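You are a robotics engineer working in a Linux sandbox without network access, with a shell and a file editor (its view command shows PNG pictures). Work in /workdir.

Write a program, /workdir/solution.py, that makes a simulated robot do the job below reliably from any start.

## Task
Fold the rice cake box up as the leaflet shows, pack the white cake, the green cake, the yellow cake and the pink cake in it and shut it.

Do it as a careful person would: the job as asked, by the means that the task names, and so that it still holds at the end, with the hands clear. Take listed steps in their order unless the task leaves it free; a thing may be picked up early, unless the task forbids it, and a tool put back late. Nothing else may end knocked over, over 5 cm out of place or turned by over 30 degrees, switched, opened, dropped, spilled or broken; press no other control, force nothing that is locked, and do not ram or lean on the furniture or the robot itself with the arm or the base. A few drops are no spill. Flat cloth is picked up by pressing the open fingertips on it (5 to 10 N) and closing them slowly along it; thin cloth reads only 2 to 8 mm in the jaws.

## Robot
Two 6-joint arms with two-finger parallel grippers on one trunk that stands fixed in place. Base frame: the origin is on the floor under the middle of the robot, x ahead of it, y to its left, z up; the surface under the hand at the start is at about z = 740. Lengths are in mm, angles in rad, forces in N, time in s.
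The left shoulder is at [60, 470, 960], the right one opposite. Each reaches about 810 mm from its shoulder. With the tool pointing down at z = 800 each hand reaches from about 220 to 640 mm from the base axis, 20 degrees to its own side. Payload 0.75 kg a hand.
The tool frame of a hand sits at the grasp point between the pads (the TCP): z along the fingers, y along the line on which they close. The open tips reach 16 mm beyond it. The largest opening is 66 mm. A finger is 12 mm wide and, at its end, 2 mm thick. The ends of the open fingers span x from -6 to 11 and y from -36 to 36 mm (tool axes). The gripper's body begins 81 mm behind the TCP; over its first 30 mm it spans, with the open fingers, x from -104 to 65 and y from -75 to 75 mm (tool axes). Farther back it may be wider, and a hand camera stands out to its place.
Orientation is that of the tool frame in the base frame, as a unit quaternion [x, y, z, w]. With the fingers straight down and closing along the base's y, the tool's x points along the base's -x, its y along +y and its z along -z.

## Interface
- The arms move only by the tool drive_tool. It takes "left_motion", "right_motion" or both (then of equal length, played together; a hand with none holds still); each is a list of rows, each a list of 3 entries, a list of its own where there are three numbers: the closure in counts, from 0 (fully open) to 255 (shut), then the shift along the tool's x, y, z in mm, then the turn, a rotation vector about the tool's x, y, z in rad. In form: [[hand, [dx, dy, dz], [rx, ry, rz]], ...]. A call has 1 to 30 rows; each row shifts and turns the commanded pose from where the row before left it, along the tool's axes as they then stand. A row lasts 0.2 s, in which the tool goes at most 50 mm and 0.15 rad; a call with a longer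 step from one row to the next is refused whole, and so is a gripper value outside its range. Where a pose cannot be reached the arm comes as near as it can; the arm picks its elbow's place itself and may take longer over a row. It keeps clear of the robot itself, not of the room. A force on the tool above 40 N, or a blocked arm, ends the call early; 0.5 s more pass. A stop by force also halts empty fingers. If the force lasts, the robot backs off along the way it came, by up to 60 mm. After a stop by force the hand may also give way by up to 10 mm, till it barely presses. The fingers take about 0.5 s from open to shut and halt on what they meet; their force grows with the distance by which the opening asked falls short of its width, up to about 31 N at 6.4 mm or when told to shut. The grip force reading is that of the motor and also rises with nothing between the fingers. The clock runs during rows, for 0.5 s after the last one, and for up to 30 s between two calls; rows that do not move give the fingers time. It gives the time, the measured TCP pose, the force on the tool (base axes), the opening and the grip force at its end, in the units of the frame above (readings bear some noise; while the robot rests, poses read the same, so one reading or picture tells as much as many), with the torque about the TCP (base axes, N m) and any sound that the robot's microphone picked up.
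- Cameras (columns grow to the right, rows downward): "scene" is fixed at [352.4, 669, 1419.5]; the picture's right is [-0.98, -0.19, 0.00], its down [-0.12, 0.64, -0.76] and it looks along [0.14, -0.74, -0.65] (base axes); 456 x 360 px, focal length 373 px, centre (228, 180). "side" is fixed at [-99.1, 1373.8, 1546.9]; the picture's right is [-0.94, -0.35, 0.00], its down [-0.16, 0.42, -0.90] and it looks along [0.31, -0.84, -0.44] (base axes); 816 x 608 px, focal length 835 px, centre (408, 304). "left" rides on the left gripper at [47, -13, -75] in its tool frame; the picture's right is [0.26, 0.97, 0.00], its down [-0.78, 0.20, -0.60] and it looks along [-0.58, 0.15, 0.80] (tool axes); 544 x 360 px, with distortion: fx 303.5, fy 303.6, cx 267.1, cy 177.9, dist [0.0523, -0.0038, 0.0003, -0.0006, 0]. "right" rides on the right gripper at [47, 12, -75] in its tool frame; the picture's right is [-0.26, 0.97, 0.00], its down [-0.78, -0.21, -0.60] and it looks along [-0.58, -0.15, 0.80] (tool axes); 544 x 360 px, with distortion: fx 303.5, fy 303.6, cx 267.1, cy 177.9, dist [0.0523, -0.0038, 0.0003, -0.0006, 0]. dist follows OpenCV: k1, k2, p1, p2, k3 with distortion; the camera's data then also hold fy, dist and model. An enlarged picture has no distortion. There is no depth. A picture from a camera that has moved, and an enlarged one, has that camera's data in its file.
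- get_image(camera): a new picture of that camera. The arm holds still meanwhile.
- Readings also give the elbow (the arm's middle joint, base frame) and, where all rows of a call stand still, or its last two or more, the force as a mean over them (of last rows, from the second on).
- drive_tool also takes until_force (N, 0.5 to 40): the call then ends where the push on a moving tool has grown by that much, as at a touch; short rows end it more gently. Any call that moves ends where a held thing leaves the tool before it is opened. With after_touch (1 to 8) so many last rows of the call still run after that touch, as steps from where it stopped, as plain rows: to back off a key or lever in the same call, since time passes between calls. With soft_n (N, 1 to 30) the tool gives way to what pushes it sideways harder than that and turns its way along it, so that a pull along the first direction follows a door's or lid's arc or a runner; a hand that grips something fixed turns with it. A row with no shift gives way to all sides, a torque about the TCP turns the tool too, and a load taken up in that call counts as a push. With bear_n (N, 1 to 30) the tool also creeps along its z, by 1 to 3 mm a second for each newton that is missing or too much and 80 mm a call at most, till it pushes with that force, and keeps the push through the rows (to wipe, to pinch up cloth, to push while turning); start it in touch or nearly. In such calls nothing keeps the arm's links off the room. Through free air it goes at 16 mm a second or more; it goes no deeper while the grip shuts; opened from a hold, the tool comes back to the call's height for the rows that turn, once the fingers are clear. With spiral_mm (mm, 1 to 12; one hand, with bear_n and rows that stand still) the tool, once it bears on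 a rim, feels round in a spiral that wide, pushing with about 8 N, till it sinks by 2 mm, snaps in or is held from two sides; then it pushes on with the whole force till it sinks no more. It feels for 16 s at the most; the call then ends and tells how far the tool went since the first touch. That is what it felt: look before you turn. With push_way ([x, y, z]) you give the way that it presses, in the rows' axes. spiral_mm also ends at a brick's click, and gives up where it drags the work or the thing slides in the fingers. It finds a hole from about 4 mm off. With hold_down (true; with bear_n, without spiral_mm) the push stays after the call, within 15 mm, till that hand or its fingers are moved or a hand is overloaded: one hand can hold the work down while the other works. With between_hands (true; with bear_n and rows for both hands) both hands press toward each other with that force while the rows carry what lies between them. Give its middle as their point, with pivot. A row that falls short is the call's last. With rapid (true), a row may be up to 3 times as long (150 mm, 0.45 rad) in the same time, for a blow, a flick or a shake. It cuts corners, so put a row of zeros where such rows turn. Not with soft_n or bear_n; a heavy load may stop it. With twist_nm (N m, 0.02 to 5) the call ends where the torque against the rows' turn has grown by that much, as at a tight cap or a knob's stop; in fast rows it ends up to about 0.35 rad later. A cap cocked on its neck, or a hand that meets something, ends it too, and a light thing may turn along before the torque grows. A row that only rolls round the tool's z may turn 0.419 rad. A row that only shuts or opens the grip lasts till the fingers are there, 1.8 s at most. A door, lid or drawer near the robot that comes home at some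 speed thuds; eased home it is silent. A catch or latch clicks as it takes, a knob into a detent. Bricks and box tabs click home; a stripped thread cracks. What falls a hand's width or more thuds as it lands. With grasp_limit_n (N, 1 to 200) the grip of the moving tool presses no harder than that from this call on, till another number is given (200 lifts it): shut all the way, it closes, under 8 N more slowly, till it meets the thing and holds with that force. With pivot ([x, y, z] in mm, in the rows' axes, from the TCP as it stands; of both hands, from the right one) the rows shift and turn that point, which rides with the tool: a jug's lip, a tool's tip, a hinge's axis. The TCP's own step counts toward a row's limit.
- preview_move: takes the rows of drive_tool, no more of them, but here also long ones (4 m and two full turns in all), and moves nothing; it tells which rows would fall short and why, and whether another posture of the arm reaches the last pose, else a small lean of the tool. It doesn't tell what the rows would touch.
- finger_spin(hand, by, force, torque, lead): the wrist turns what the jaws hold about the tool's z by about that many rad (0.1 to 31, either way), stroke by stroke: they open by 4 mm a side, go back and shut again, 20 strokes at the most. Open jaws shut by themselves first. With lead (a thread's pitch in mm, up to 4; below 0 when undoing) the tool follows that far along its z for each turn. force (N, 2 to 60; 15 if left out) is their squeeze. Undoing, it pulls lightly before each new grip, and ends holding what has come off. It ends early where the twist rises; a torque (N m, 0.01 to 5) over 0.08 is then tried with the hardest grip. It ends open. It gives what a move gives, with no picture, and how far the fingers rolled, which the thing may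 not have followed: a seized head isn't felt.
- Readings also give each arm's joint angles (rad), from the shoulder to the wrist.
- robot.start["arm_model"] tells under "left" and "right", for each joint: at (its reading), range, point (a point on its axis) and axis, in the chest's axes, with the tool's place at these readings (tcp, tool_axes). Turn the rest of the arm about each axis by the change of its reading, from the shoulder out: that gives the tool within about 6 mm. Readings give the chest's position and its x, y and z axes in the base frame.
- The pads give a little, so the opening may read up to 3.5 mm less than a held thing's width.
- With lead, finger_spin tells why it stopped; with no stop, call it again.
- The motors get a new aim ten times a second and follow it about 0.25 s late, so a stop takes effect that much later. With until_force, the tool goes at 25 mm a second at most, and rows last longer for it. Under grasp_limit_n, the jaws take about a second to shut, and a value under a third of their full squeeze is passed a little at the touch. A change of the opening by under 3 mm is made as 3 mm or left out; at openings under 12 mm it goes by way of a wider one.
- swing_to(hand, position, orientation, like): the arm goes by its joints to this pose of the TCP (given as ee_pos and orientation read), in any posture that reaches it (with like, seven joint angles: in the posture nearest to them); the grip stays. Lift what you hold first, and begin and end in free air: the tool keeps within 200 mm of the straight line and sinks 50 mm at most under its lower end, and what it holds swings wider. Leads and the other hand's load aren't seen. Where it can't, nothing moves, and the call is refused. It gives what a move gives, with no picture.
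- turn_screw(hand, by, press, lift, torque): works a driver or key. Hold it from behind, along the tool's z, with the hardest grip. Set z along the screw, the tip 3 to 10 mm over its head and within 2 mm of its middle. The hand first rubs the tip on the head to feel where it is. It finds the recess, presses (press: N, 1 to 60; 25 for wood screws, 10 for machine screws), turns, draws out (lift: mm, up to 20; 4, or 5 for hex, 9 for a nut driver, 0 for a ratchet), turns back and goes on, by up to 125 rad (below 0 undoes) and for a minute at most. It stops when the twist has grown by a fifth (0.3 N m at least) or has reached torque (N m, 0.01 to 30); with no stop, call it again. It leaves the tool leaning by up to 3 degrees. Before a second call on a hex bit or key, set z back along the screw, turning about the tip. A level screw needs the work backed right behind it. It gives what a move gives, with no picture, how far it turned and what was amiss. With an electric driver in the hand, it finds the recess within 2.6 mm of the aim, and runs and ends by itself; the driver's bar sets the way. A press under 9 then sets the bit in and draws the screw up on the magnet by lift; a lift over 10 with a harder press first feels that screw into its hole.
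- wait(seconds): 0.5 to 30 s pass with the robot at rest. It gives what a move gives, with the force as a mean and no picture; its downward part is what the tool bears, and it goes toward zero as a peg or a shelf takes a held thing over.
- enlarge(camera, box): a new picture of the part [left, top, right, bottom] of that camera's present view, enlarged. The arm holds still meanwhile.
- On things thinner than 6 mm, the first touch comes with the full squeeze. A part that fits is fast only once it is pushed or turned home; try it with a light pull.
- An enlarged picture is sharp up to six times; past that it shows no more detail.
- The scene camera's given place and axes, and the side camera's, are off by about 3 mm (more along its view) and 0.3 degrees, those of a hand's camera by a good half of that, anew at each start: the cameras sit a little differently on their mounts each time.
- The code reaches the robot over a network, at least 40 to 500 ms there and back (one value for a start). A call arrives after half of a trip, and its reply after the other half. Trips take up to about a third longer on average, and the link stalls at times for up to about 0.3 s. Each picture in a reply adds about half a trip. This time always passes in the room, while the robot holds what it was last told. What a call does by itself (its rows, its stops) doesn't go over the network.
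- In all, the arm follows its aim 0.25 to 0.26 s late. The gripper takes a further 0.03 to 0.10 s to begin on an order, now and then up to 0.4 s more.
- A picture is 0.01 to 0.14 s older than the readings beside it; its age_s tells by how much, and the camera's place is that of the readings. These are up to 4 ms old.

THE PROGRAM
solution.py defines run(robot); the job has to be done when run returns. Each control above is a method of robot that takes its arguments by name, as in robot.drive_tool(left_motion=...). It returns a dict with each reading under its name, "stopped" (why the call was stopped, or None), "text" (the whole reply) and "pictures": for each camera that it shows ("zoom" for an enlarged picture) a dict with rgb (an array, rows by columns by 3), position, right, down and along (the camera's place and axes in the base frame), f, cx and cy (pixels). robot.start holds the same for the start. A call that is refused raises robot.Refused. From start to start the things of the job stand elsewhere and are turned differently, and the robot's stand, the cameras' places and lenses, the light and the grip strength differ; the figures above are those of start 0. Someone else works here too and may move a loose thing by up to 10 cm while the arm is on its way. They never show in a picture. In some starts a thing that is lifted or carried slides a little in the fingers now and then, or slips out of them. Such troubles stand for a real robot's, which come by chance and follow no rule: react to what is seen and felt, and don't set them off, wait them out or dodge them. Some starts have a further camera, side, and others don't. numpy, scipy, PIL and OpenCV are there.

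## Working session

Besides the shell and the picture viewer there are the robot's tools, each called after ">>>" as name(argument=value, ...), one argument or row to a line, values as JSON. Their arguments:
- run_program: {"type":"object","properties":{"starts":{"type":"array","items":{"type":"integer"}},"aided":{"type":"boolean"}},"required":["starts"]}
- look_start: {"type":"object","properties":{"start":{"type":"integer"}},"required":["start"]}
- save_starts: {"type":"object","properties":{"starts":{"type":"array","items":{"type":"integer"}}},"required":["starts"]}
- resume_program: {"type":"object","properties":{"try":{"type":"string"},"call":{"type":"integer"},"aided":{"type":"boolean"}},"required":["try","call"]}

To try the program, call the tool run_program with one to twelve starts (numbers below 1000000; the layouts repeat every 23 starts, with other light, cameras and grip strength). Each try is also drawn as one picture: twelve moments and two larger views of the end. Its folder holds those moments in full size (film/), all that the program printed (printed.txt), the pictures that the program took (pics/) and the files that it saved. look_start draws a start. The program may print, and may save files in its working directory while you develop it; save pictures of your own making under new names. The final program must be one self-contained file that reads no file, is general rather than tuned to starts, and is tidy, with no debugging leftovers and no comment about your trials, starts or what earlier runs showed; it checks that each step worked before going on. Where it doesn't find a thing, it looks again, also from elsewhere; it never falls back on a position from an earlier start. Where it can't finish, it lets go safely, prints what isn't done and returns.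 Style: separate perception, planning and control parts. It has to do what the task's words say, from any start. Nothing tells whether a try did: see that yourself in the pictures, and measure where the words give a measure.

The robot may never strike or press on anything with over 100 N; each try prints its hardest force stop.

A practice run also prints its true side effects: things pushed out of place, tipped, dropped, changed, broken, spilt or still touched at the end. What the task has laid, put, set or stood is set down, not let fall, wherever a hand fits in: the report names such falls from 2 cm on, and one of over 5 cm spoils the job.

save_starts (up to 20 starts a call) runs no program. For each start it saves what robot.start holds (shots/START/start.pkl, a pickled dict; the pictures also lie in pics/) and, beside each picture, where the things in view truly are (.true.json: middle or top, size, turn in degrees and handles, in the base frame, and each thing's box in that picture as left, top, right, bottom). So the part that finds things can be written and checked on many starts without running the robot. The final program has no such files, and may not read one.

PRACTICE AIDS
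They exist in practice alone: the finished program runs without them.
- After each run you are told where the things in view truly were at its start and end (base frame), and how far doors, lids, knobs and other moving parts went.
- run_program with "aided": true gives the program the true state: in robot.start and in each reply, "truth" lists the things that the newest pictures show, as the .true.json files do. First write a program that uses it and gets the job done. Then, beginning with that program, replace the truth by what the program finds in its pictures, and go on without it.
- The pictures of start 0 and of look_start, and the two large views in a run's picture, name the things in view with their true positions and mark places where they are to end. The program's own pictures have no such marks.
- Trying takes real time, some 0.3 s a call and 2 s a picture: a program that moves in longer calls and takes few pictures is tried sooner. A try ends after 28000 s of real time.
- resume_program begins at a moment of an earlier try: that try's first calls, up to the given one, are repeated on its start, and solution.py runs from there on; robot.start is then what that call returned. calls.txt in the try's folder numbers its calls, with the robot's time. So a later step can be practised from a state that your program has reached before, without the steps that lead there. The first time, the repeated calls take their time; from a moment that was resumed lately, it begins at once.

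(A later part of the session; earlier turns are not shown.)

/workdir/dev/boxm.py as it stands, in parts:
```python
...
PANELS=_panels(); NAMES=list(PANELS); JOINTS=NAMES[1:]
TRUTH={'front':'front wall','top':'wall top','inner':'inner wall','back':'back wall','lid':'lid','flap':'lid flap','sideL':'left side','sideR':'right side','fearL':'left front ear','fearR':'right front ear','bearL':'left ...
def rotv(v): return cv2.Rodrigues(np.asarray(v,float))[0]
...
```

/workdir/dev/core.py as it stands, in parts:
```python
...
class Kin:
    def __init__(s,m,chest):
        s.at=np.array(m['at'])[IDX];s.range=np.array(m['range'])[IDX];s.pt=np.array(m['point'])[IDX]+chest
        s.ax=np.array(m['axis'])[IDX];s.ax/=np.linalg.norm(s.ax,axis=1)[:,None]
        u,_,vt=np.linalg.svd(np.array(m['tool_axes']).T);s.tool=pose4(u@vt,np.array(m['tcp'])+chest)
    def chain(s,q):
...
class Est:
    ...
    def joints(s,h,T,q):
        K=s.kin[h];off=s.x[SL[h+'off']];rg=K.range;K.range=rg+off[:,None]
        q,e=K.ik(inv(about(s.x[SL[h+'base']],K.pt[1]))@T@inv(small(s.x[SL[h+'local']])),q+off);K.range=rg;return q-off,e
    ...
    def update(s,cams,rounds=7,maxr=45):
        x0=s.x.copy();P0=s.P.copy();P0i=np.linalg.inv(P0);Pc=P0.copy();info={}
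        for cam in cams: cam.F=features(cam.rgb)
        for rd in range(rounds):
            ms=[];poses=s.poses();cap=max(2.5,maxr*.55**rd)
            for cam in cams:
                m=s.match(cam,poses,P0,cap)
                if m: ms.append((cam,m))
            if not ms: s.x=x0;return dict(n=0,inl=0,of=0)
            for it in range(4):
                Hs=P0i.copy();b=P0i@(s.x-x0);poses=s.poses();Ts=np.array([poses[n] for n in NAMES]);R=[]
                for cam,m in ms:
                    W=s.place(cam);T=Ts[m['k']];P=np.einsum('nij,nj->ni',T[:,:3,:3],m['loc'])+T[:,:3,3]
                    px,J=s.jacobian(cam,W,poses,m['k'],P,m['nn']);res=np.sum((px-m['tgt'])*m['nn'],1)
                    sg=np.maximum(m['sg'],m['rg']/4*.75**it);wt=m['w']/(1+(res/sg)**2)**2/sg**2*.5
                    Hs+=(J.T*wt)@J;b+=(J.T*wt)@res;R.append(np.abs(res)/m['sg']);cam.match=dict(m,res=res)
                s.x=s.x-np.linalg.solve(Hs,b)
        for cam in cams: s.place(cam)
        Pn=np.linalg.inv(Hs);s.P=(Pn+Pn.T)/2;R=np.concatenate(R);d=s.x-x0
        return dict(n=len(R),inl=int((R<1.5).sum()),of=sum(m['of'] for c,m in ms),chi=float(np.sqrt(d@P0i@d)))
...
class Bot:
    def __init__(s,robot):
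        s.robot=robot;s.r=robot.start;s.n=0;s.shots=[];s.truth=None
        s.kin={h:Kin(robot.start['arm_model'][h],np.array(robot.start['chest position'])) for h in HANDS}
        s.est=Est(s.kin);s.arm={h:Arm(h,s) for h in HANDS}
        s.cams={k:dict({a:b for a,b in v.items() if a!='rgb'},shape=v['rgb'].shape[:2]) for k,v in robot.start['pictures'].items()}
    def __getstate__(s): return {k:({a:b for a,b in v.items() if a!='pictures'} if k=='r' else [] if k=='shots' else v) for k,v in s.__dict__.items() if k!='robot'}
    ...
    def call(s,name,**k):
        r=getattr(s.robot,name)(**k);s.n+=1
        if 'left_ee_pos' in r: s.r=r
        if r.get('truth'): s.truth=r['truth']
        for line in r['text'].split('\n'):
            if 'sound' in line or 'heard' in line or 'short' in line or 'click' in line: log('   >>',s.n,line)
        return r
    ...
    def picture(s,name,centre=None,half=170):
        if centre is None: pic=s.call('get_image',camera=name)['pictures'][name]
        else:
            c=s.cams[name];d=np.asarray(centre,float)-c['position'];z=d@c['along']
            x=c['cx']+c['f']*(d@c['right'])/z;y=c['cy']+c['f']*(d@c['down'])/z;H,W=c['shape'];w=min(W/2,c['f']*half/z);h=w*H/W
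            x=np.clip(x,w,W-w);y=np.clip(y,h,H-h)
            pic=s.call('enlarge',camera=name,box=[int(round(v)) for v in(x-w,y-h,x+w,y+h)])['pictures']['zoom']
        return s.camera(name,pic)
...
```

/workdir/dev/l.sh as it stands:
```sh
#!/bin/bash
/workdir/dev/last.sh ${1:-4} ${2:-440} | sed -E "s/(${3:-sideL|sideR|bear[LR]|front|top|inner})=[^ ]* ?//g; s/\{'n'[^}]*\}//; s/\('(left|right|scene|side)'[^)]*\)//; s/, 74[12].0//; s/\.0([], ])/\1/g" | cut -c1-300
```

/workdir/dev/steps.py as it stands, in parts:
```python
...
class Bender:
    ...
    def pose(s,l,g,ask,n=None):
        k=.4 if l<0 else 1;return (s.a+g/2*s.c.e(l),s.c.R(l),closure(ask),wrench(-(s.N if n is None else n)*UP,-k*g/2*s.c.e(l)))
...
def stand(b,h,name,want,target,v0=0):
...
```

```bash
mkdir -p /workdir/src; cd /workdir/src; cat > p1_model.py <<'E'
"""Folds the rice cake box, packs the four cakes into it and shuts the lid.

Lengths are in mm, forces in N and angles in degrees, except joint angles, which are in rad.
The box frame has u towards the lid, v to the left of that and z up from the table.

Parts: models of the box and the arms, perception, planning, control, and the job itself.
"""
import itertools
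import re
from collections import namedtuple

import cv2
import numpy as np
from scipy import ndimage
from scipy.spatial.transform import Rotation

TABLE = 740.0
HANDS = ("left", "right")
CAKES = ("white", "green", "yellow", "pink")
CAKE_SIZE = (49.0, 49.0, 30.0)
BOARD_THICKNESS = 12.0


class Failure(Exception):
    """A step that cannot be done."""


# ======================================================================================
# Geometry
# ======================================================================================

U, V, UP = np.eye(3)


def vec(*x):
    return np.array(x, float)


def unit(v):
    return v / (np.linalg.norm(v, axis=-1, keepdims=True) + 1e-12)


def dot(a, b):
    return np.sum(a * b, axis=-1)


def sind(a):
    return np.sin(np.radians(a))


def cosd(a):
    return np.cos(np.radians(a))


def rotation(rotvec):
    return cv2.Rodrigues(np.asarray(rotvec, float))[0]


def rotvec_of(R):
    return Rotation.from_matrix(R).as_rotvec()


def turn(axis, degrees):
    return rotation(axis * np.radians(degrees))


def axes(z, y):
    """The rotation with this z axis and a y axis as near to y as may be."""
    z = unit(z)
    y = unit(y - z * (y @ z))
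    return np.column_stack([np.cross(y, z), y, z])


def frame(R, origin):
    T = np.eye(4)
    T[:3, :3], T[:3, 3] = R, origin
    return T


def inverse(T):
    return frame(T[:3, :3].T, -T[:3, :3].T @ T[:3, 3])


def apply(T, points):
    return np.asarray(points, float) @ T[:3, :3].T + T[:3, 3]


def apply_each(frames, points):
    return np.einsum("nij,nj->ni", frames[:, :3, :3], points) + frames[:, :3, 3]


def about(R, centre):
    return frame(R, centre - R @ centre)


def nudge(x):
    """The motion given by a shift and a rotation vector."""
    return frame(rotation(x[3:]), x[:3])


def twists(R, centre):
    """Twists of unit shifts along, and unit turns about, the axes R through centre."""
    return np.block([[R.T, np.zeros((3, 3))], [np.cross(centre, R.T), R.T]])


def on_table(x, y, heading):
    """The frame, or an array of frames, of a thing that lies on the table."""
    T = np.zeros(np.shape(x) + (4, 4))
    T[..., 0, 0] = T[..., 1, 1] = cosd(heading)
    T[..., 1, 0], T[..., 0, 1] = sind(heading), -sind(heading)
    T[..., 0, 3], T[..., 1, 3], T[..., 2, 3] = x, y, TABLE
    T[..., 2, 2] = T[..., 3, 3] = 1
    return T


def place_of(T):
    """x, y and heading of a frame."""
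    return vec(T[0, 3], T[1, 3], np.degrees(np.arctan2(T[1, 0], T[0, 0])))


# ======================================================================================
# Model of the box: rigid panels on hinges
# ======================================================================================

CARD = 3.0
Panel = namedtuple("Panel", "parent pivot axis outline creases")
Edges = namedtuple("Edges", "panel parent point along outward")
Silhouette = namedtuple("Silhouette", "panel local point along across on_table")


def box_panels():
    panels = {}

    def add(name, parent, pivot, axis, outline, creases):
        panels[name] = Panel(parent, vec(*pivot, CARD / 2), vec(*axis, 0), np.array(outline, float), creases)

    def both_ways(half):
        return half + [(u, -v) for u, v in reversed(half)]

    add("base", None, (0, 0), (1, 0), both_ways([(-81.8, 86.5), (81.5, 86.5)]), (0, 1, 2, 3))
    add("front", "base", (-81.8, 0), (0, 1), both_ways([(-130.8, 88), (-81.8, 88)]), (1, 3))
    add("top", "front", (-130.8, 0), (0, 1), both_ways([(-137.9, 84.5), (-130.8, 84.5)]), (1, 3))
    add("inner", "top", (-137.9, 0), (0, 1), both_ways(
        [(-184.5, 29.5), (-187.5, 31.5), (-187.5, 64), (-184.5, 66), (-184.5, 81.5), (-137.9, 84.5)]), (5,))
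    add("back", "base", (81.5, 0), (0, -1), both_ways([(81.5, 87), (130.7, 87)]), (1, 3))
    add("lid", "back", (130.7, 0), (0, -1), both_ways([(130.7, 82.4), (283.5, 82.4)]), (0, 1, 2, 3))
    add("flap", "lid", (283.5, 0), (0, -1), both_ways([(283.5, 77.2), (324.3, 66)]), (3,))
    side = [(-78.2, 86.5), (-78.2, 135.8), (78.2, 135.8), (78.2, 86.5)]
    front_ear = [(-78.2, 89.7), (-138.2, 89.7), (-138.2, 123.8), (-118, 134), (-78.2, 134)]
    back_ear = [(78.2, 89.7), (134.5, 89.7), (134.5, 124), (114.7, 134), (78.2, 134)]
    wing = [(137.3, 82), (139, 90), (144, 98.5), (153, 106.5), (166, 115), (182, 123.6), (260.5, 123.6), (276.5, 82)]
    for sign, word in ((1, "left"), (-1, "right")):
        mirror, wall = vec(1, sign), word + " side"
        add(wall, "base", (0, sign * 86.5), (sign, 0), side * mirror, (0, 2, 3))
        add(word + " front ear", wall, (-78.2, 0), (0, 1), front_ear * mirror, (4,))
        add(word + " back ear", wall, (78.2, 0), (0, -1), back_ear * mirror, (4,))
        add(word + " wing", "lid", (0, sign * 82), (sign, 0), wing * mirror, (7,))
    return panels


PANELS = box_panels()
NAMES = list(PANELS)
HINGES = NAMES[1:]


def edge_samples(spacing=5.0):
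    """Points along the cut edges (parent -1) and along each panel's own crease."""
    rows = []
    for index, panel in enumerate(PANELS.values()):
        starts, ends = panel.outline, np.roll(panel.outline, -1, axis=0)
        winding = np.sign(np.sum(starts[:, 0] * ends[:, 1] - starts[:, 1] * ends[:, 0]))
        for i, (a, b) in enumerate(zip(starts, ends)):
            length, along = np.linalg.norm(b - a), vec(*unit(b - a), 0)
            off_hinge = np.linalg.norm(np.cross(vec(*(a + b) / 2, CARD / 2) - panel.pivot, panel.axis))
            crease = i in panel.creases
            if length < 6 or (crease and (panel.parent is None or off_hinge > 0.1)):
                continue
            count = max(1, int(length / spacing))
            for j in range(count):
                point = vec(*a, CARD / 2) + along * (1.5 + (length - 3) * (j + 0.5) / count)
                parent = NAMES.index(panel.parent) if crease else -1
                rows.append((index, parent, point, along, winding * np.cross(along, UP)))
    return Edges(*map(np.array, zip(*rows)))


def hangs_on(name, hinge):
    return name == hinge or (name != "base" and hangs_on(PANELS[name].parent, hinge))


EDGES = edge_samples()
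MOVED_BY = np.array([[hangs_on(name, hinge) for hinge in HINGES] for name in NAMES], float)


def panel_frames(base, angles):
    """The frame of every panel, in the order of NAMES."""
    frames = {"base": base}
    for name in HINGES:
        panel = PANELS[name]
        frames[name] = frames[panel.parent] @ about(turn(panel.axis, angles.get(name, 0.0)), panel.pivot)
    return np.array(list(frames.values()))


def edge_points(frames):
    return apply_each(frames[EDGES.panel], EDGES.point)


def in_polygon(polygon, points):
    a, b = polygon, np.roll(polygon, -1, axis=0)
    x, y = points[:, :1], points[:, 1:2]
    rise = np.where(np.abs(b[:, 1] - a[:, 1]) < 1e-9, 1e-9, b[:, 1] - a[:, 1])
    crossings = ((a[:, 1] > y) != (b[:, 1] > y)) & (x < a[:, 0] + (y - a[:, 1]) * (b[:, 0] - a[:, 0]) / rise)
    return crossings.sum(axis=1) % 2 == 1


def first_hit(frames, eye, points, own):
    """Where each ray from the eye first meets a panel other than its own; 1 is at the point."""
    nearest = np.full(len(points), np.inf)
    for index, panel in enumerate(PANELS.values()):
        to_panel = inverse(frames[index])
        start = apply(to_panel, eye)
        rays = apply(to_panel, points) - start
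        t = (CARD / 2 - start[2]) / np.where(np.abs(rays[:, 2]) < 1e-9, 1e-9, rays[:, 2])
        hit = (t > 0) & (own != index) & in_polygon(panel.outline, start[:2] + t[:, None] * rays[:, :2])
        nearest[hit] = np.minimum(nearest[hit], t[hit])
    return nearest


def silhouette(eye, frames):
    """The edge samples that stand out against the table or against a panel well behind them."""
    R = frames[EDGES.panel, :3, :3]
    point = edge_points(frames)
    along, outward = (np.einsum("nij,nj->ni", R, d) for d in (EDGES.along, EDGES.outward))
    distance = np.linalg.norm(eye - point, axis=1)
    across = unit(np.cross(along, eye - point))
    across *= np.sign(dot(across, outward))[:, None]
    into_parent = np.einsum("nij,nj->ni", frames[EDGES.parent, :3, :3], EDGES.outward)
    cut = EDGES.parent < 0
    folded_away = (dot(into_parent, across) < -0.15) & (dot(outward, across) > 0.15)
    corner = R[:, :, 2] * np.sign(dot(R[:, :, 2], across))[:, None]
    shift = CARD / 2 * np.where(cut[:, None], corner, across)
    point = point + shift
    inside, beside, beyond = (first_hit(frames, eye, point + across * d, EDGES.panel) for d in (-1, 2.5, 6))
    keep = (cut | folded_away) & ((inside - 1) * distance > -5) & ((beside - 1) * distance > 8)
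    local = EDGES.point + np.einsum("nji,nj->ni", R, shift)
    free = np.isinf(beside) & np.isinf(beyond)
    return Silhouette(*(a[keep] for a in (EDGES.panel, local, point, along, across, free)))


# ======================================================================================
# Model of the arms
# ======================================================================================

JOINTS = [0, 1, 3, 4, 5, 6]
TIP = vec(0, 0, 16)
OPEN = 66.0
STAND_LOW, STAND_HIGH = vec(-400, -600, 793), vec(180, 600, 833)
HAND_BALLS = np.array([
    (0, 38, -8, 12), (0, -38, -8, 12), (3, 44, -50, 22), (3, -44, -50, 22), (3, 57, -97, 21), (3, -57, -97, 21),
    (3, 22, -97, 24), (3, -22, -97, 24), (45, 0, -76, 22), (-78, 0, -122, 30), (-6, 0, -145, 34), (0, 0, -200, 36),
], float)


def wrap(angle):
    return (angle + np.pi) % (2 * np.pi) - np.pi


class Arm:
    """Kinematics of one arm: a waist, two links and a spherical wrist."""

    def __init__(self, model, chest):
        self.limits = np.array(model["range"])[JOINTS]
        self.points = np.array(model["point"])[JOINTS] + chest
        self.axes = unit(np.array(model["axis"])[JOINTS])
        self.tool = frame(Rotation.from_matrix(np.array(model["tool_axes"]).T).as_matrix(), model["tcp"] + chest)
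        self.tool, self.points, self.axes = self.chain(-np.array(model["at"])[JOINTS])
        self.shoulder, self.sense = self.points[1], np.sign(self.axes[0, 2])
        upper = self.points[2] - self.shoulder
        self.upper, self.crank = np.linalg.norm(upper), np.arctan2(upper[0], upper[2])
        self.fore = np.linalg.norm(self.points[4] - self.points[2])
        self.hand = np.linalg.norm(self.tool[:3, 3] - self.points[4])

    def chain(self, q):
        """The tool frame, and a point on and the direction of every joint axis."""
        T, points, directions = np.eye(4), [], []
        for point, axis, angle in zip(self.points, self.axes, q):
            points.append(apply(T, point))
            directions.append(T[:3, :3] @ axis)
            T = T @ about(rotation(axis * angle), point)
        return T @ self.tool, np.array(points), np.array(directions)

    def forward(self, q):
        return self.chain(q)[0]

    def solve(self, tcp, R, bend):
        """Joint angles for any array of poses, with the wrist bent one way (+1) or the other (-1).

        Also gives the reach to spare and the middle of the forearm.
        """
        wrist = tcp - R[..., 2] * self.hand - self.shoulder
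        distance = np.linalg.norm(wrist, axis=-1)
        waist = np.arctan2(wrist[..., 1], wrist[..., 0])
        line = np.arccos(wrist[..., 2] / distance)
        excess = self.upper ** 2 - self.fore ** 2
        upper = line - np.arccos(np.clip((distance ** 2 + excess) / (2 * self.upper * distance), -1, 1))
        fore = line + np.arccos(np.clip((distance ** 2 - excess) / (2 * self.fore * distance), -1, 1))
        y = np.stack([-np.sin(waist), np.cos(waist), np.zeros_like(waist)], axis=-1)
        z = np.stack([np.cos(waist) * np.sin(fore), np.sin(waist) * np.sin(fore), np.cos(fore)], axis=-1)
        M = np.stack([np.cross(y, z), y, z], axis=-2) @ R
        roll = np.arctan2(bend * M[..., 1, 2], bend * M[..., 0, 2])
        pitch = bend * np.arccos(np.clip(M[..., 2, 2], -1, 1))
        twist = np.arctan2(bend * M[..., 2, 1], -bend * M[..., 2, 0])
        lift = upper - self.crank
        q = np.stack([self.sense * waist, lift, fore - lift, self.sense * roll, pitch, self.sense * twist], axis=-1)
        return q, self.upper + self.fore - distance, self.shoulder + wrist - z * self.fore / 3
E
cat > p2_perception.py <<'E'


# ======================================================================================
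# Perception
# ======================================================================================

LIT = 3.9
Fit = namedtuple("Fit", "state covariance agree seen")
Match = namedtuple("Match", "panel local normal target reach noise weight")
Cake = namedtuple("Cake", "x y yaw floor score")


class Picture:
    """A camera picture as redness, blueness and brightness, all on a log scale."""

    def __init__(self, name, data, q=None):
        self.name, self.q = name, q
        self.focal = vec(data["f"], data.get("fy", data["f"]))
        self.centre = vec(data["cx"], data["cy"]) - 0.5
        self.distortion = data.get("dist", np.zeros(5))
        R = np.column_stack([data["right"], data["down"], data["along"]])
        self.nominal = self.pose = frame(Rotation.from_matrix(R).as_matrix(), data["position"])
        rgb = cv2.GaussianBlur(data["rgb"].astype("f4"), (0, 0), 0.7) + 12
        self.colour = np.log(np.dstack([rgb[..., 0] / rgb[..., 1], rgb[..., 2] / rgb[..., 1], rgb.mean(axis=2)]))
        self.size = vec(*rgb.shape[1::-1])

    @property
    def eye(self):
        return self.pose[:3, 3]

    def project(self, points):
        """Pixels of the points; those behind or far beside the lens land outside the picture."""
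        p = (points - self.eye) @ self.pose[:3, :3]
        depth = np.maximum(p[..., 2], 1e-3)
        x, y = np.clip(p[..., 0] / depth, -3, 3), np.clip(p[..., 1] / depth, -3, 3)
        r2 = np.minimum(x * x + y * y, 4)
        k1, k2, p1, p2, _ = self.distortion
        gain = 1 + k1 * r2 + k2 * r2 * r2
        return self.centre + self.focal * np.stack([x * gain + 2 * p1 * x * y + p2 * (r2 + 2 * x * x),
                                                    y * gain + p1 * (r2 + 2 * y * y) + 2 * p2 * x * y], axis=-1)

    def covers(self, pixels, border=4):
        return np.all((pixels > border) & (pixels < self.size - 1 - border), axis=-1)

    def shadow(self, points, z):
        """Where the rays through the points meet the level z."""
        rays = points - self.eye
        return (self.eye + rays * ((z - self.eye[2]) / np.minimum(rays[:, 2], -1e-3))[:, None])[:, :2]

    def from_above(self, image, centre, half, step, z):
        """The image laid onto the level z, on a grid of 2 * half + 1 cells indexed by x and y."""
        x, y = np.meshgrid(*(c + step * np.arange(-half, half + 1) for c in centre[:2]), indexing="ij")
        return sample(image, self.project(np.dstack([x, y, np.full(x.shape, z)])))


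def sample(image, pixels):
    """The image at a two-dimensional array of pixels, zero outside it."""
    return cv2.remap(image.astype("f4", copy=False), pixels.astype("f4"), None, cv2.INTER_LINEAR)


def block(start, size=6):
    return slice(start, start + size)


class Tracker:
    """Kalman filter over the box's pose, its hinge angles and the errors of the cameras and arms.

    It is fed with the box's edges as the pictures show them. Each arm has errors in its joint
    readings, its camera mount and its foot, and a small one that changes with the posture.
    """

    BOX, ANGLES = block(0), block(6, 14)
    FIXED = {"scene": block(20), "side": block(26)}
    OFFSET, MOUNT, FOOT, LOCAL = ({"left": block(32 + i), "right": block(56 + i)} for i in (0, 6, 12, 18))
    LOCAL_SPREAD = vec(1.2, 1.2, 1.2, 0.005, 0.005, 0.005)

    def __init__(self, arms):
        self.arms, self.postures = arms, {}
        self.state, spread = np.zeros(80), np.full(80, 0.002)
        spread[self.BOX] = 30, 30, 0.2, 0.001, 0.001, 0.2
        for part in self.FIXED.values():
            spread[part] = 3, 3, 4, 0.005, 0.005, 0.005
        for hand in HANDS:
            spread[self.OFFSET[hand]] = 0.02, 0.015, 0.02, 0.05, 0.04, 0.05
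            spread[self.MOUNT[hand]] = 1.3, 1.3, 1.3, 0.003, 0.003, 0.003
            spread[self.FOOT[hand]] = 2, 2, 2, 0.004, 0.004, 0.002
            spread[self.LOCAL[hand]] = self.LOCAL_SPREAD
        self.covariance = np.diag(spread ** 2)

    @property
    def box(self):
        x = self.state
        return frame(rotation([x[3], x[4], 0]) @ rotation([0, 0, x[5]]), x[:3] + TABLE * UP)

    @property
    def angles(self):
        return dict(zip(HINGES, np.degrees(self.state[self.ANGLES])))

    @property
    def frames(self):
        return panel_frames(self.box, self.angles)

    def assume(self, index, value, spread):
        self.covariance[index, :] = self.covariance[:, index] = 0
        self.state[index], self.covariance[index, index] = value, spread ** 2

    def assume_place(self, place, mm, degrees):
        self.assume(0, place[0], mm)
        self.assume(1, place[1], mm)
        self.assume(5, np.radians(place[2]), np.radians(degrees))

    def assume_angle(self, name, angle, spread):
        self.assume(self.ANGLES.start + HINGES.index(name), np.radians(angle), np.radians(spread))

    def loosen(self, mm, degrees):
        for index, spread in ((0, mm), (1, mm), (5, np.radians(degrees))):
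            self.covariance[index, index] += spread ** 2

    def note_posture(self, hand, q):
        """Forgets the arm's posture-bound error as far as the posture has changed."""
        moved = np.linalg.norm((q - self.postures.get(hand, q)) * vec(1.5, 1.5, 1.5, 0.7, 0.7, 0.7))
        kept, part = np.exp(-moved / 0.7), self.LOCAL[hand]
        self.state[part] *= kept
        self.covariance[part, :] *= kept
        self.covariance[:, part] *= kept
        self.covariance[part, part] += np.diag(self.LOCAL_SPREAD ** 2 * (1 - kept ** 2))
        self.postures[hand] = q

    def foot(self, hand):
        x = self.state[self.FOOT[hand]]
        return frame(np.eye(3), x[:3]) @ about(rotation(x[3:]), self.arms[hand].shoulder)

    def tool(self, hand, q):
        """Where the tool truly is at these joint readings."""
        offset, local = self.state[self.OFFSET[hand]], self.state[self.LOCAL[hand]]
        return self.foot(hand) @ self.arms[hand].forward(q + offset) @ nudge(local)

    def readings(self, hand, tool, bend):
        """The joint readings at which the tool truly is there, or None if it is out of reach."""
        arm = self.arms[hand]
        T = inverse(self.foot(hand)) @ tool @ inverse(nudge(self.state[self.LOCAL[hand]]))
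        q, spare, _ = arm.solve(T[:3, 3], T[:3, :3], bend)
        q = wrap(q - self.state[self.OFFSET[hand]])
        return q if spare > 0 and np.all((q > arm.limits[:, 0]) & (q < arm.limits[:, 1])) else None

    def place(self, picture):
        """Corrects the picture's camera pose; gives the camera's twist for each state entry."""
        moves, name = np.zeros((len(self.state), 6)), picture.name
        if name in self.FIXED:
            lens = self.FIXED[name]
            picture.pose = picture.nominal @ nudge(self.state[lens])
        else:
            arm, lens, tool = self.arms[name], self.MOUNT[name], self.tool(name, picture.q)
            picture.pose = tool @ inverse(arm.forward(picture.q)) @ picture.nominal @ nudge(self.state[lens])
            _, points, directions = arm.chain(picture.q + self.state[self.OFFSET[name]])
            moves[self.OFFSET[name]] = np.hstack([np.cross(points, directions), directions])
            moves[self.FOOT[name]] = twists(np.eye(3), arm.shoulder)
            moves[self.LOCAL[name]] = twists(tool[:3, :3], tool[:3, 3])
        moves[lens] = twists(picture.pose[:3, :3], picture.eye)
        return moves

    def jacobian(self, picture, frames, panel, points, normal):
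        """The points' pixels, and how far each state entry moves them along the normals."""
        moves = -self.place(picture)
        moves[self.BOX] = twists(np.eye(3), frames[0, :3, 3])
        for row, (T, name) in enumerate(zip(frames[1:], HINGES), self.ANGLES.start):
            axis = T[:3, :3] @ PANELS[name].axis
            moves[row] = np.r_[np.cross(apply(T, PANELS[name].pivot), axis), axis]
        pixels = picture.project(points)
        slope = np.stack([dot(picture.project(points + 0.1 * d) - pixels, normal) / 0.1 for d in np.eye(3)], axis=1)
        J = np.hstack([slope, np.cross(points, slope)]) @ moves.T
        J[:, self.ANGLES] *= MOVED_BY[panel]
        return pixels, J

    def match(self, picture, frames, limit):
        """Looks for each expected edge across itself; gives the finds and how many could be seen."""
        self.place(picture)
        edges = silhouette(picture.eye, frames)
        pixels = picture.project(edges.point)
        tangent = picture.project(edges.point + edges.along) - pixels
        scale = picture.focal[0] / np.maximum((edges.point - picture.eye) @ picture.pose[:3, 2], 1)
        usable = picture.covers(pixels) & (np.linalg.norm(tangent, axis=1) > 0.25 * scale)
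        if usable.sum() < 5:
            return None, 0
        edges = Silhouette(*(a[usable] for a in edges))
        pixels, tangent, scale = pixels[usable], unit(tangent[usable]), scale[usable]
        normal = tangent[:, ::-1] * vec(-1, 1)
        normal *= np.sign(dot(normal, picture.project(edges.point + edges.across) - pixels))[:, None]
        J = self.jacobian(picture, frames, edges.panel, edges.point, normal)[1]
        reach = np.clip(3 * np.sqrt(dot(J @ self.covariance, J)) + 1.5, 2.5, limit)
        offset, strength, lit = strongest_edges(picture, pixels, tangent, normal, reach, edges.on_table)
        noise = np.hypot(0.5, np.where(edges.on_table, 0.3, 1.2) * scale)
        weight = np.where(edges.on_table, 1, 0.5 if limit < 15 else 0.1)
        found = (edges.panel, edges.local, normal, pixels + normal * offset[:, None], reach, noise, weight)
        return Match(*(a[strength > 1] for a in found)), float(weight[lit].sum())

    def fit(self, pictures, rounds=7):
        """The update that these pictures would give; the filter itself is left as it was."""
        prior, prior_weight = self.state.copy(), np.linalg.inv(self.covariance)
        for limit in np.maximum(2.5, 50 * 0.55 ** np.arange(rounds)):
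            frames = self.frames
            matches, seen = zip(*(self.match(picture, frames, limit) for picture in pictures))
            for iteration in range(3):
                weight, pull, agree = prior_weight.copy(), prior_weight @ (self.state - prior), 0.0
                frames = self.frames
                for picture, m in zip(pictures, matches):
                    if m is None or len(m.panel) < 5:
                        continue
                    points = apply_each(frames[m.panel], m.local)
                    pixels, J = self.jacobian(picture, frames, m.panel, points, m.normal)
                    miss = dot(pixels - m.target, m.normal)
                    spread = np.maximum(m.noise, m.reach / 4 * 0.65 ** iteration)
                    trust = 0.5 * m.weight / (1 + (miss / spread) ** 2) ** 2 / spread ** 2
                    weight += (J.T * trust) @ J
                    pull += (J.T * trust) @ miss
                    agree += m.weight[np.abs(miss) < 1.5 * m.noise].sum()
                self.state = self.state - np.linalg.solve(weight, pull)
        covariance = np.linalg.inv(weight)
        state, self.state = self.state, prior
        return Fit(state, (covariance + covariance.T) / 2, agree, sum(seen))

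    def update(self, pictures, guesses=({},)):
        """Takes in the pictures if the box is where it is expected.

        Each guess maps hinges to an angle and its spread; the one that fits best is taken.
        """
        state, covariance, fits = self.state, self.covariance, []
        for guess in guesses:
            self.state, self.covariance = state.copy(), covariance.copy()
            for name, (angle, spread) in guess.items():
                self.assume_angle(name, angle, spread)
            fits.append(self.fit(pictures))
        best = max(fits, key=lambda fit: fit.agree - 0.4 * fit.seen)
        good = best.agree >= max(25, 0.45 * best.seen)
        self.state, self.covariance = best[:2] if good else (state, covariance)
        for picture in pictures:
            self.place(picture)
        return good


def strongest_edges(picture, pixels, tangent, normal, reach, on_table):
    """Offset and strength of the best edge along each normal, and whether the place is lit.

    Card is redder than the table; against other card only its brightness differs.
    """
    width = 3 if reach.max() > 6 else 2
    offsets = np.arange(-np.ceil(reach.max()) - width, np.ceil(reach.max()) + width + 0.1)
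    lines = pixels[:, None] + normal[:, None] * offsets[None, :, None]
    profile = sum(sample(picture.colour, lines + tangent[:, None] * side) for side in (-2, 0, 2)) / 3
    sums = np.cumsum(np.pad(profile, ((0, 0), (1, 0), (0, 0))), axis=1)
    at = np.arange(width, len(offsets) - width)
    offsets = offsets[at]
    inner, outer = (sums[:, at] - sums[:, at - width]) / width, (sums[:, at + width + 1] - sums[:, at + 1]) / width
    lit = (inner[..., 2] > LIT) & (outer[..., 2] > LIT) & picture.covers(lines[:, at], width)
    step = inner - outer
    strength = lit * np.where(on_table[:, None], step[..., 0] / 0.05, np.abs(step[..., 2]) / 0.08)
    nearness = (1 - 0.35 * np.abs(offsets) / reach[:, None]) * (np.abs(offsets) <= reach[:, None])
    best, rows = np.argmax(np.minimum(strength, 3 + 0.1 * strength) * nearness, axis=1), np.arange(len(pixels))
    for _ in range(3):
        best = np.clip(best, 1, len(offsets) - 2)
        before, here, after = (strength[rows, best + i] for i in (-1, 0, 1))
        peak = offsets[best] + np.clip(0.5 * (after - before) / np.maximum(2 * here - before - after, 1e-6), -1, 1)
        best = best + np.argmax([before, here + 1e-6, after], axis=0) - 1
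    return peak, here, lit[:, len(offsets) // 2]


def search_box(pictures, angles, centre, reach, headings, step=4.0):
    """The place within reach of centre where the box's outline best fits the pictures."""
    size, cells = int(350 / step), int(reach / step)
    slopes = []
    for picture in pictures:
        colour = picture.from_above(picture.colour, centre, size + cells, step, TABLE)
        lit = ndimage.binary_erosion(colour[..., 2] > LIT, iterations=2)
        slope = -np.dstack(np.gradient(cv2.GaussianBlur(colour[..., 0], (0, 0), 0.8))) * lit[..., None]
        slope /= np.maximum(np.linalg.norm(slope, axis=2, keepdims=True), 0.03)
        slopes.append(cv2.GaussianBlur(slope.astype("f4"), (0, 0), 0.8))
    finds = []
    for heading in headings:
        frames, score = panel_frames(on_table(*centre[:2], heading), angles), 0
        for picture, slope in zip(pictures, slopes):
            edges = silhouette(picture.eye, frames)
            at, ahead, out = (picture.shadow(edges.point + d, TABLE) for d in (0, edges.along, edges.across))
            normal = unit(ahead - at)[:, ::-1] * vec(-1, 1)
            normal *= np.sign(dot(normal, out - at))[:, None]
            cell = np.round((at - centre[:2]) / step).astype(int) + size
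            keep = edges.on_table & np.all((cell >= 0) & (cell <= 2 * size), axis=1)
            template = np.zeros((2 * size + 1, 2 * size + 1, 2), "f4")
            np.add.at(template, tuple(cell[keep].T), normal[keep])
            score = score + cv2.matchTemplate(slope, template, cv2.TM_CCORR)
        cell = vec(*np.unravel_index(score.argmax(), score.shape))
        finds.append((score.max(), *(centre[:2] + (cell - cells) * step), heading))
    return vec(*max(finds)[1:])


def table_colour(picture, frames):
    """The colour of the table round the box, or None where too little of it shows."""
    edges = silhouette(picture.eye, frames)
    pixels = picture.project((edges.point + 15 * edges.across)[edges.on_table])
    pixels = pixels[picture.covers(pixels)].astype(int)
    colours = picture.colour[pixels[:, 1], pixels[:, 0]]
    colours = colours[colours[:, 2] > LIT + 0.4]
    return np.median(colours, axis=0) if len(colours) >= 50 else None


def bare_table(picture, table, frames):
    """The pixels that show the table, or the flat blank on it."""
    red, blue, light = np.moveaxis(cv2.GaussianBlur(picture.colour, (0, 0), 1.0) - table, 2, 0)
    mask = ((np.abs(red) < 0.04) & (np.abs(blue) < 0.055) & (light > -0.6) & (light < 0.3)).astype("u1")
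    mask = cv2.morphologyEx(mask, cv2.MORPH_OPEN, np.ones((5, 5), "u1"))
    return cv2.morphologyEx(mask, cv2.MORPH_CLOSE, np.ones((3, 3), "u1"))


def cake_evidence(picture, table, name):
    """+1 where a pixel has the cake's colour, -1 where it has not, 0 where it is too dark to tell."""
    red, blue, _ = np.moveaxis(picture.colour - table, 2, 0)
    member = {
        "white": (blue > 0.025) & (red > 0.0) & (red < 0.19) & (red < 0.06 + 2 * blue),
        "green": (blue < -0.13) & (red < 0.07),
        "yellow": (red > 0.09) & (blue < -0.06 - 1.3 * red),
        "pink": (red > 0.21) & (blue > 0.05) & (red < 0.25 + 2.2 * blue),
    }[name]
    lit = picture.colour[..., 2] > (LIT + 0.4 if name == "white" else LIT)
    return np.where(member, 1.0, -1.0) * lit


def cake_template(picture, centre, yaw, top, step, size):
    """A cake's outline as the camera sees it at the level of its top: +1 within, -1 round it."""
    radius = 4.0
    corners = np.array(list(itertools.product((-0.5, 0.5), (-0.5, 0.5), (-1, 0))))
    corners = corners * (vec(*CAKE_SIZE) - 2 * radius) - radius * UP
    points = picture.shadow(corners @ turn(UP, yaw).T + vec(*centre[:2], top), top)
    hull = cv2.convexHull(np.round(((points - centre[:2]) / step + size)[:, ::-1] * 16).clip(-1e5, 1e5).astype("i4"))
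    outside = cv2.fillConvexPoly(np.ones((2 * size + 1, 2 * size + 1), "u1"), hull, 0, shift=4)
    depth = radius - (cv2.distanceTransform(outside, cv2.DIST_L2, 5) + 0.5 * outside) * step
    within, around = depth > 0, (depth <= 0) & (depth > -12)
    return (within / within.sum() - around / max(around.sum(), 1)).astype("f4") / 2


def search_cake(views, name, centre, floor, reach, step, yaws):
    """The cake's best place near centre in views of (picture, table colour); its score is 1 at most."""
    size, cells, top = int(80 / step), int(reach / step), floor + CAKE_SIZE[2]
    maps = [picture.from_above(cake_evidence(picture, table, name), centre, size + cells, step, top)
            for picture, table in views]
    finds = []
    for yaw in yaws:
        scores = np.array([
            cv2.matchTemplate(evidence, cake_template(picture, centre, yaw, top, step, size), cv2.TM_CCORR)
            for (picture, _), evidence in zip(views, maps)])
        cell = np.unravel_index(scores.sum(axis=0).argmax(), scores.shape[1:])
        each = scores[:, cell[0], cell[1]]
        finds.append((each.sum(), Cake(*(centre[:2] + (vec(*cell) - cells) * step), yaw, floor, each.max())))
    return max(finds)[1]


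class Room:
    """The obstacles on the table: whatever no picture shows to be clear, and the robot's stand."""

    CORNER, CELL, SHAPE = vec(0, -700, TABLE), 10.0, (95, 140, 40)
    EDGE = 210.0

    def __init__(self):
        self.cells = self.CORNER + self.CELL * np.moveaxis(np.indices(self.SHAPE, "f4"), 0, -1)
        self.heights = np.zeros(self.SHAPE[:2])
        self.measure([])

    def carve(self, views, frames, cakes):
        """Finds the height of every place from views of (picture, table colour) of the flat blank."""
        levels = self.cells[:, :, ::2]
        clear = np.zeros(levels.shape[:3], bool)
        for picture, table in views:
            pixels = picture.project(levels).reshape(len(levels), -1, 2)
            clear |= (sample(bare_table(picture, table, frames), pixels) > 0.9).reshape(clear.shape)
        heights = np.where(clear.any(axis=2), clear.argmax(axis=2), levels.shape[2]) * 2 * self.CELL
        ground = self.cells[:, :, 0]
        from_blank = apply(inverse(frames[0]), ground.reshape(-1, 3))
        blank = sum(in_polygon(panel.outline, from_blank) for panel in PANELS.values()).reshape(heights.shape)
        heights[ndimage.binary_dilation(blank) | (ground[..., 0] < self.EDGE)] = 0
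        heights *= ndimage.binary_opening(heights > 0, np.ones((3, 3)))
        board = np.linalg.norm(ground[..., :2] - np.mean([cake[:2] for cake in cakes], axis=0), axis=2) < 185
        self.heights = np.where(board, np.minimum(heights, BOARD_THICKNESS + 8), heights)
        self.measure(cakes)

    def measure(self, cakes):
        """Works out the distance from every cell to the nearest obstacle."""
        solid = self.cells[..., 2] < TABLE + self.heights[..., None]
        solid |= np.all((self.cells >= STAND_LOW - 4) & (self.cells <= STAND_HIGH), axis=-1)
        for cake in cakes:
            near = np.linalg.norm(self.cells[..., :2] - cake[:2], axis=-1) < 32
            solid |= near & (self.cells[..., 2] < cake.floor + CAKE_SIZE[2])
        self.distance = ndimage.distance_transform_edt(~solid, sampling=self.CELL).astype("f4")

    def clearance(self, points):
        cells = np.moveaxis((points - self.CORNER) / self.CELL, -1, 0)
        return ndimage.map_coordinates(self.distance, cells, order=1, mode="nearest") - 2

    def raised(self, x, y):
        return self.heights[tuple(np.round((vec(x, y) - self.CORNER[:2]) / self.CELL).astype(int))] > 0


class Eyes:
    """Takes pictures and finds the box and the cakes in them."""

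    def __init__(self, link, tracker):
        self.link, self.tracker = link, tracker
        start = link.reading["pictures"]
        self.fixed = {name: Picture(name, start[name]) for name in Tracker.FIXED if name in start}
        self.mounts = {hand: inverse(tracker.arms[hand].forward(link.joints(hand))) @ Picture(hand, start[hand]).pose
                       for hand in HANDS}
        self.table = {}

    def picture(self, name, centre=None, half=300.0):
        """A new picture; a fixed camera's is enlarged round centre, if that is given."""
        if name in self.fixed and centre is not None:
            whole = self.fixed[name]
            depth = max((centre - whole.eye) @ whole.pose[:3, 2], 1)
            extent = whole.size * min(0.5, whole.focal[0] * half / depth / whole.size[0])
            middle = np.clip(whole.project(centre), extent, whole.size - extent)
            box = [int(round(v)) for v in (*(middle - extent), *(middle + extent))]
            picture = Picture(name, self.link.call("enlarge", camera=name, box=box)["pictures"]["zoom"])
        else:
            picture = Picture(name, self.link.call("get_image", camera=name)["pictures"][name])
        if name in HANDS:
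            picture.q = self.link.joints(name)
            self.tracker.note_posture(name, picture.q)
        self.tracker.place(picture)
        return picture

    def pictures(self, names, half=300.0):
        centre = edge_points(self.tracker.frames).mean(axis=0)
        return [self.picture(name, centre, half) for name in names]

    def track(self, pictures, guesses=({},)):
        """Follows the box into these pictures; tells whether it was found."""
        if not self.tracker.update(pictures, guesses):
            return False
        for picture in pictures:
            colour = table_colour(picture, self.tracker.frames)
            if colour is not None:
                self.table.setdefault(picture.name, []).append(colour)
        return True

    def search(self, pictures, centre, reach, headings, guesses=({},)):
        """Finds the box anew; tells whether it was found."""
        before = place_of(self.tracker.box)
        angles = {**self.tracker.angles, **{name: angle for name, (angle, _) in guesses[0].items()}}
        self.tracker.assume_place(search_box(pictures, angles, centre, reach, headings), 6, 2)
        found = self.track(pictures, guesses)
        if not found:
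            self.tracker.assume_place(before, 10, 4)
        return found

    def views(self, pictures):
        """The pictures whose camera's table colour is known, each with that colour."""
        for picture in pictures:
            self.tracker.place(picture)
        return [(p, np.median(self.table[p.name], axis=0)) for p in pictures if p.name in self.table]

    def find_cake(self, name, pictures, centre, reach, floor_at):
        """The cake within reach of centre, or None; floor_at(x, y) tells what it would lie on."""
        views, centre = self.views(pictures), vec(*centre[:2])
        cake = search_cake(views, name, centre, floor_at(*centre), reach, 3.0, (0, 30, 60))
        for reach, step, yaws in ((24, 2.0, np.arange(-45, 45, 9)), (6, 1.0, np.arange(-9, 10, 3))):
            cake = search_cake(views, name, vec(*cake[:2]), floor_at(*cake[:2]), reach, step, cake.yaw + yaws)
        return cake if cake.score > 0.5 else None
E
cd ..; grep -h "TRUE" runs/033_start1/log.txt runs/036_start1/log.txt | sed -E "s/\{'n'[^}]*\}//; s/(side|bear|wing)[LR]=[^ ]* ?//g" | cut -c1-150
```

```text
6  TRUE [398.0, 193.0, 745.0] 32.0 2 front=9 top=6 inner=5 back=-1 fearL=77 fearR=82 
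8  TRUE [400.0, 194.0, 744.0] 33.0 1 front=26 top=31 inner=14 back=-2 fearL=79 fearR=81 
10  TRUE [400.0, 195.0, 743.0] 33.0 1 front=72 top=24 inner=8 back=-1 fearL=88 fearR=84 
12  TRUE [399.0, 195.0, 743.0] 33.0 1 front=91 top=49 inner=11 back=-1 fearL=90 fearR=104 
14  TRUE [399.0, 196.0, 743.0] 34.0 1 front=91 top=88 inner=11 back=-1 fearL=95 fearR=110 
16  TRUE [393.0, 189.0, 743.0] 31.0 1 front=50 top=45 inner=2 back=-1 fearL=86 fearR=82 
19  TRUE [364.0, 175.0, 743.0] 30.0 1 front=49 top=45 inner=2 back=-1 fearL=87 fearR=82 
22  TRUE [365.0, 176.0, 742.0] 31.0 0 front=91 top=76 inner=7 fearL=90 fearR=111 
24  TRUE [365.0, 177.0, 742.0] 31.0 0 front=90 top=87 inner=13 fearL=90 fearR=108 
26  TRUE [366.0, 177.0, 742.0] 31.0 0 front=90 top=98 inner=58 fearL=90 fearR=90 
28  TRUE [365.0, 176.0, 742.0] 31.0 0 front=89 top=96 inner=63 fearL=90 fearR=90 
31  TRUE [364.0, 174.0, 742.0] 30.0 0 front=52 top=55 inner=33 fearL=87 fearR=82 
4  TRUE [365.0, 175.0, 742.0] 31.0 0 front=90 top=80 inner=36 fearL=90 fearR=102 
6  TRUE [363.0, 175.0, 742.0] 30.0 0 front=89 top=97 inner=58 fearL=90 fearR=90 
9  TRUE [364.0, 177.0, 742.0] 31.0 0 front=90 top=70 inner=110 back=-1 fearL=90 fearR=90 
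11  TRUE [365.0, 178.0, 742.0] 31.0 0 front=90 top=80 inner=101 fearL=90 fearR=90 
14  TRUE [364.0, 177.0, 742.0] 30.0 0 front=90 top=79 inner=100 fearL=90 fearR=90 
```

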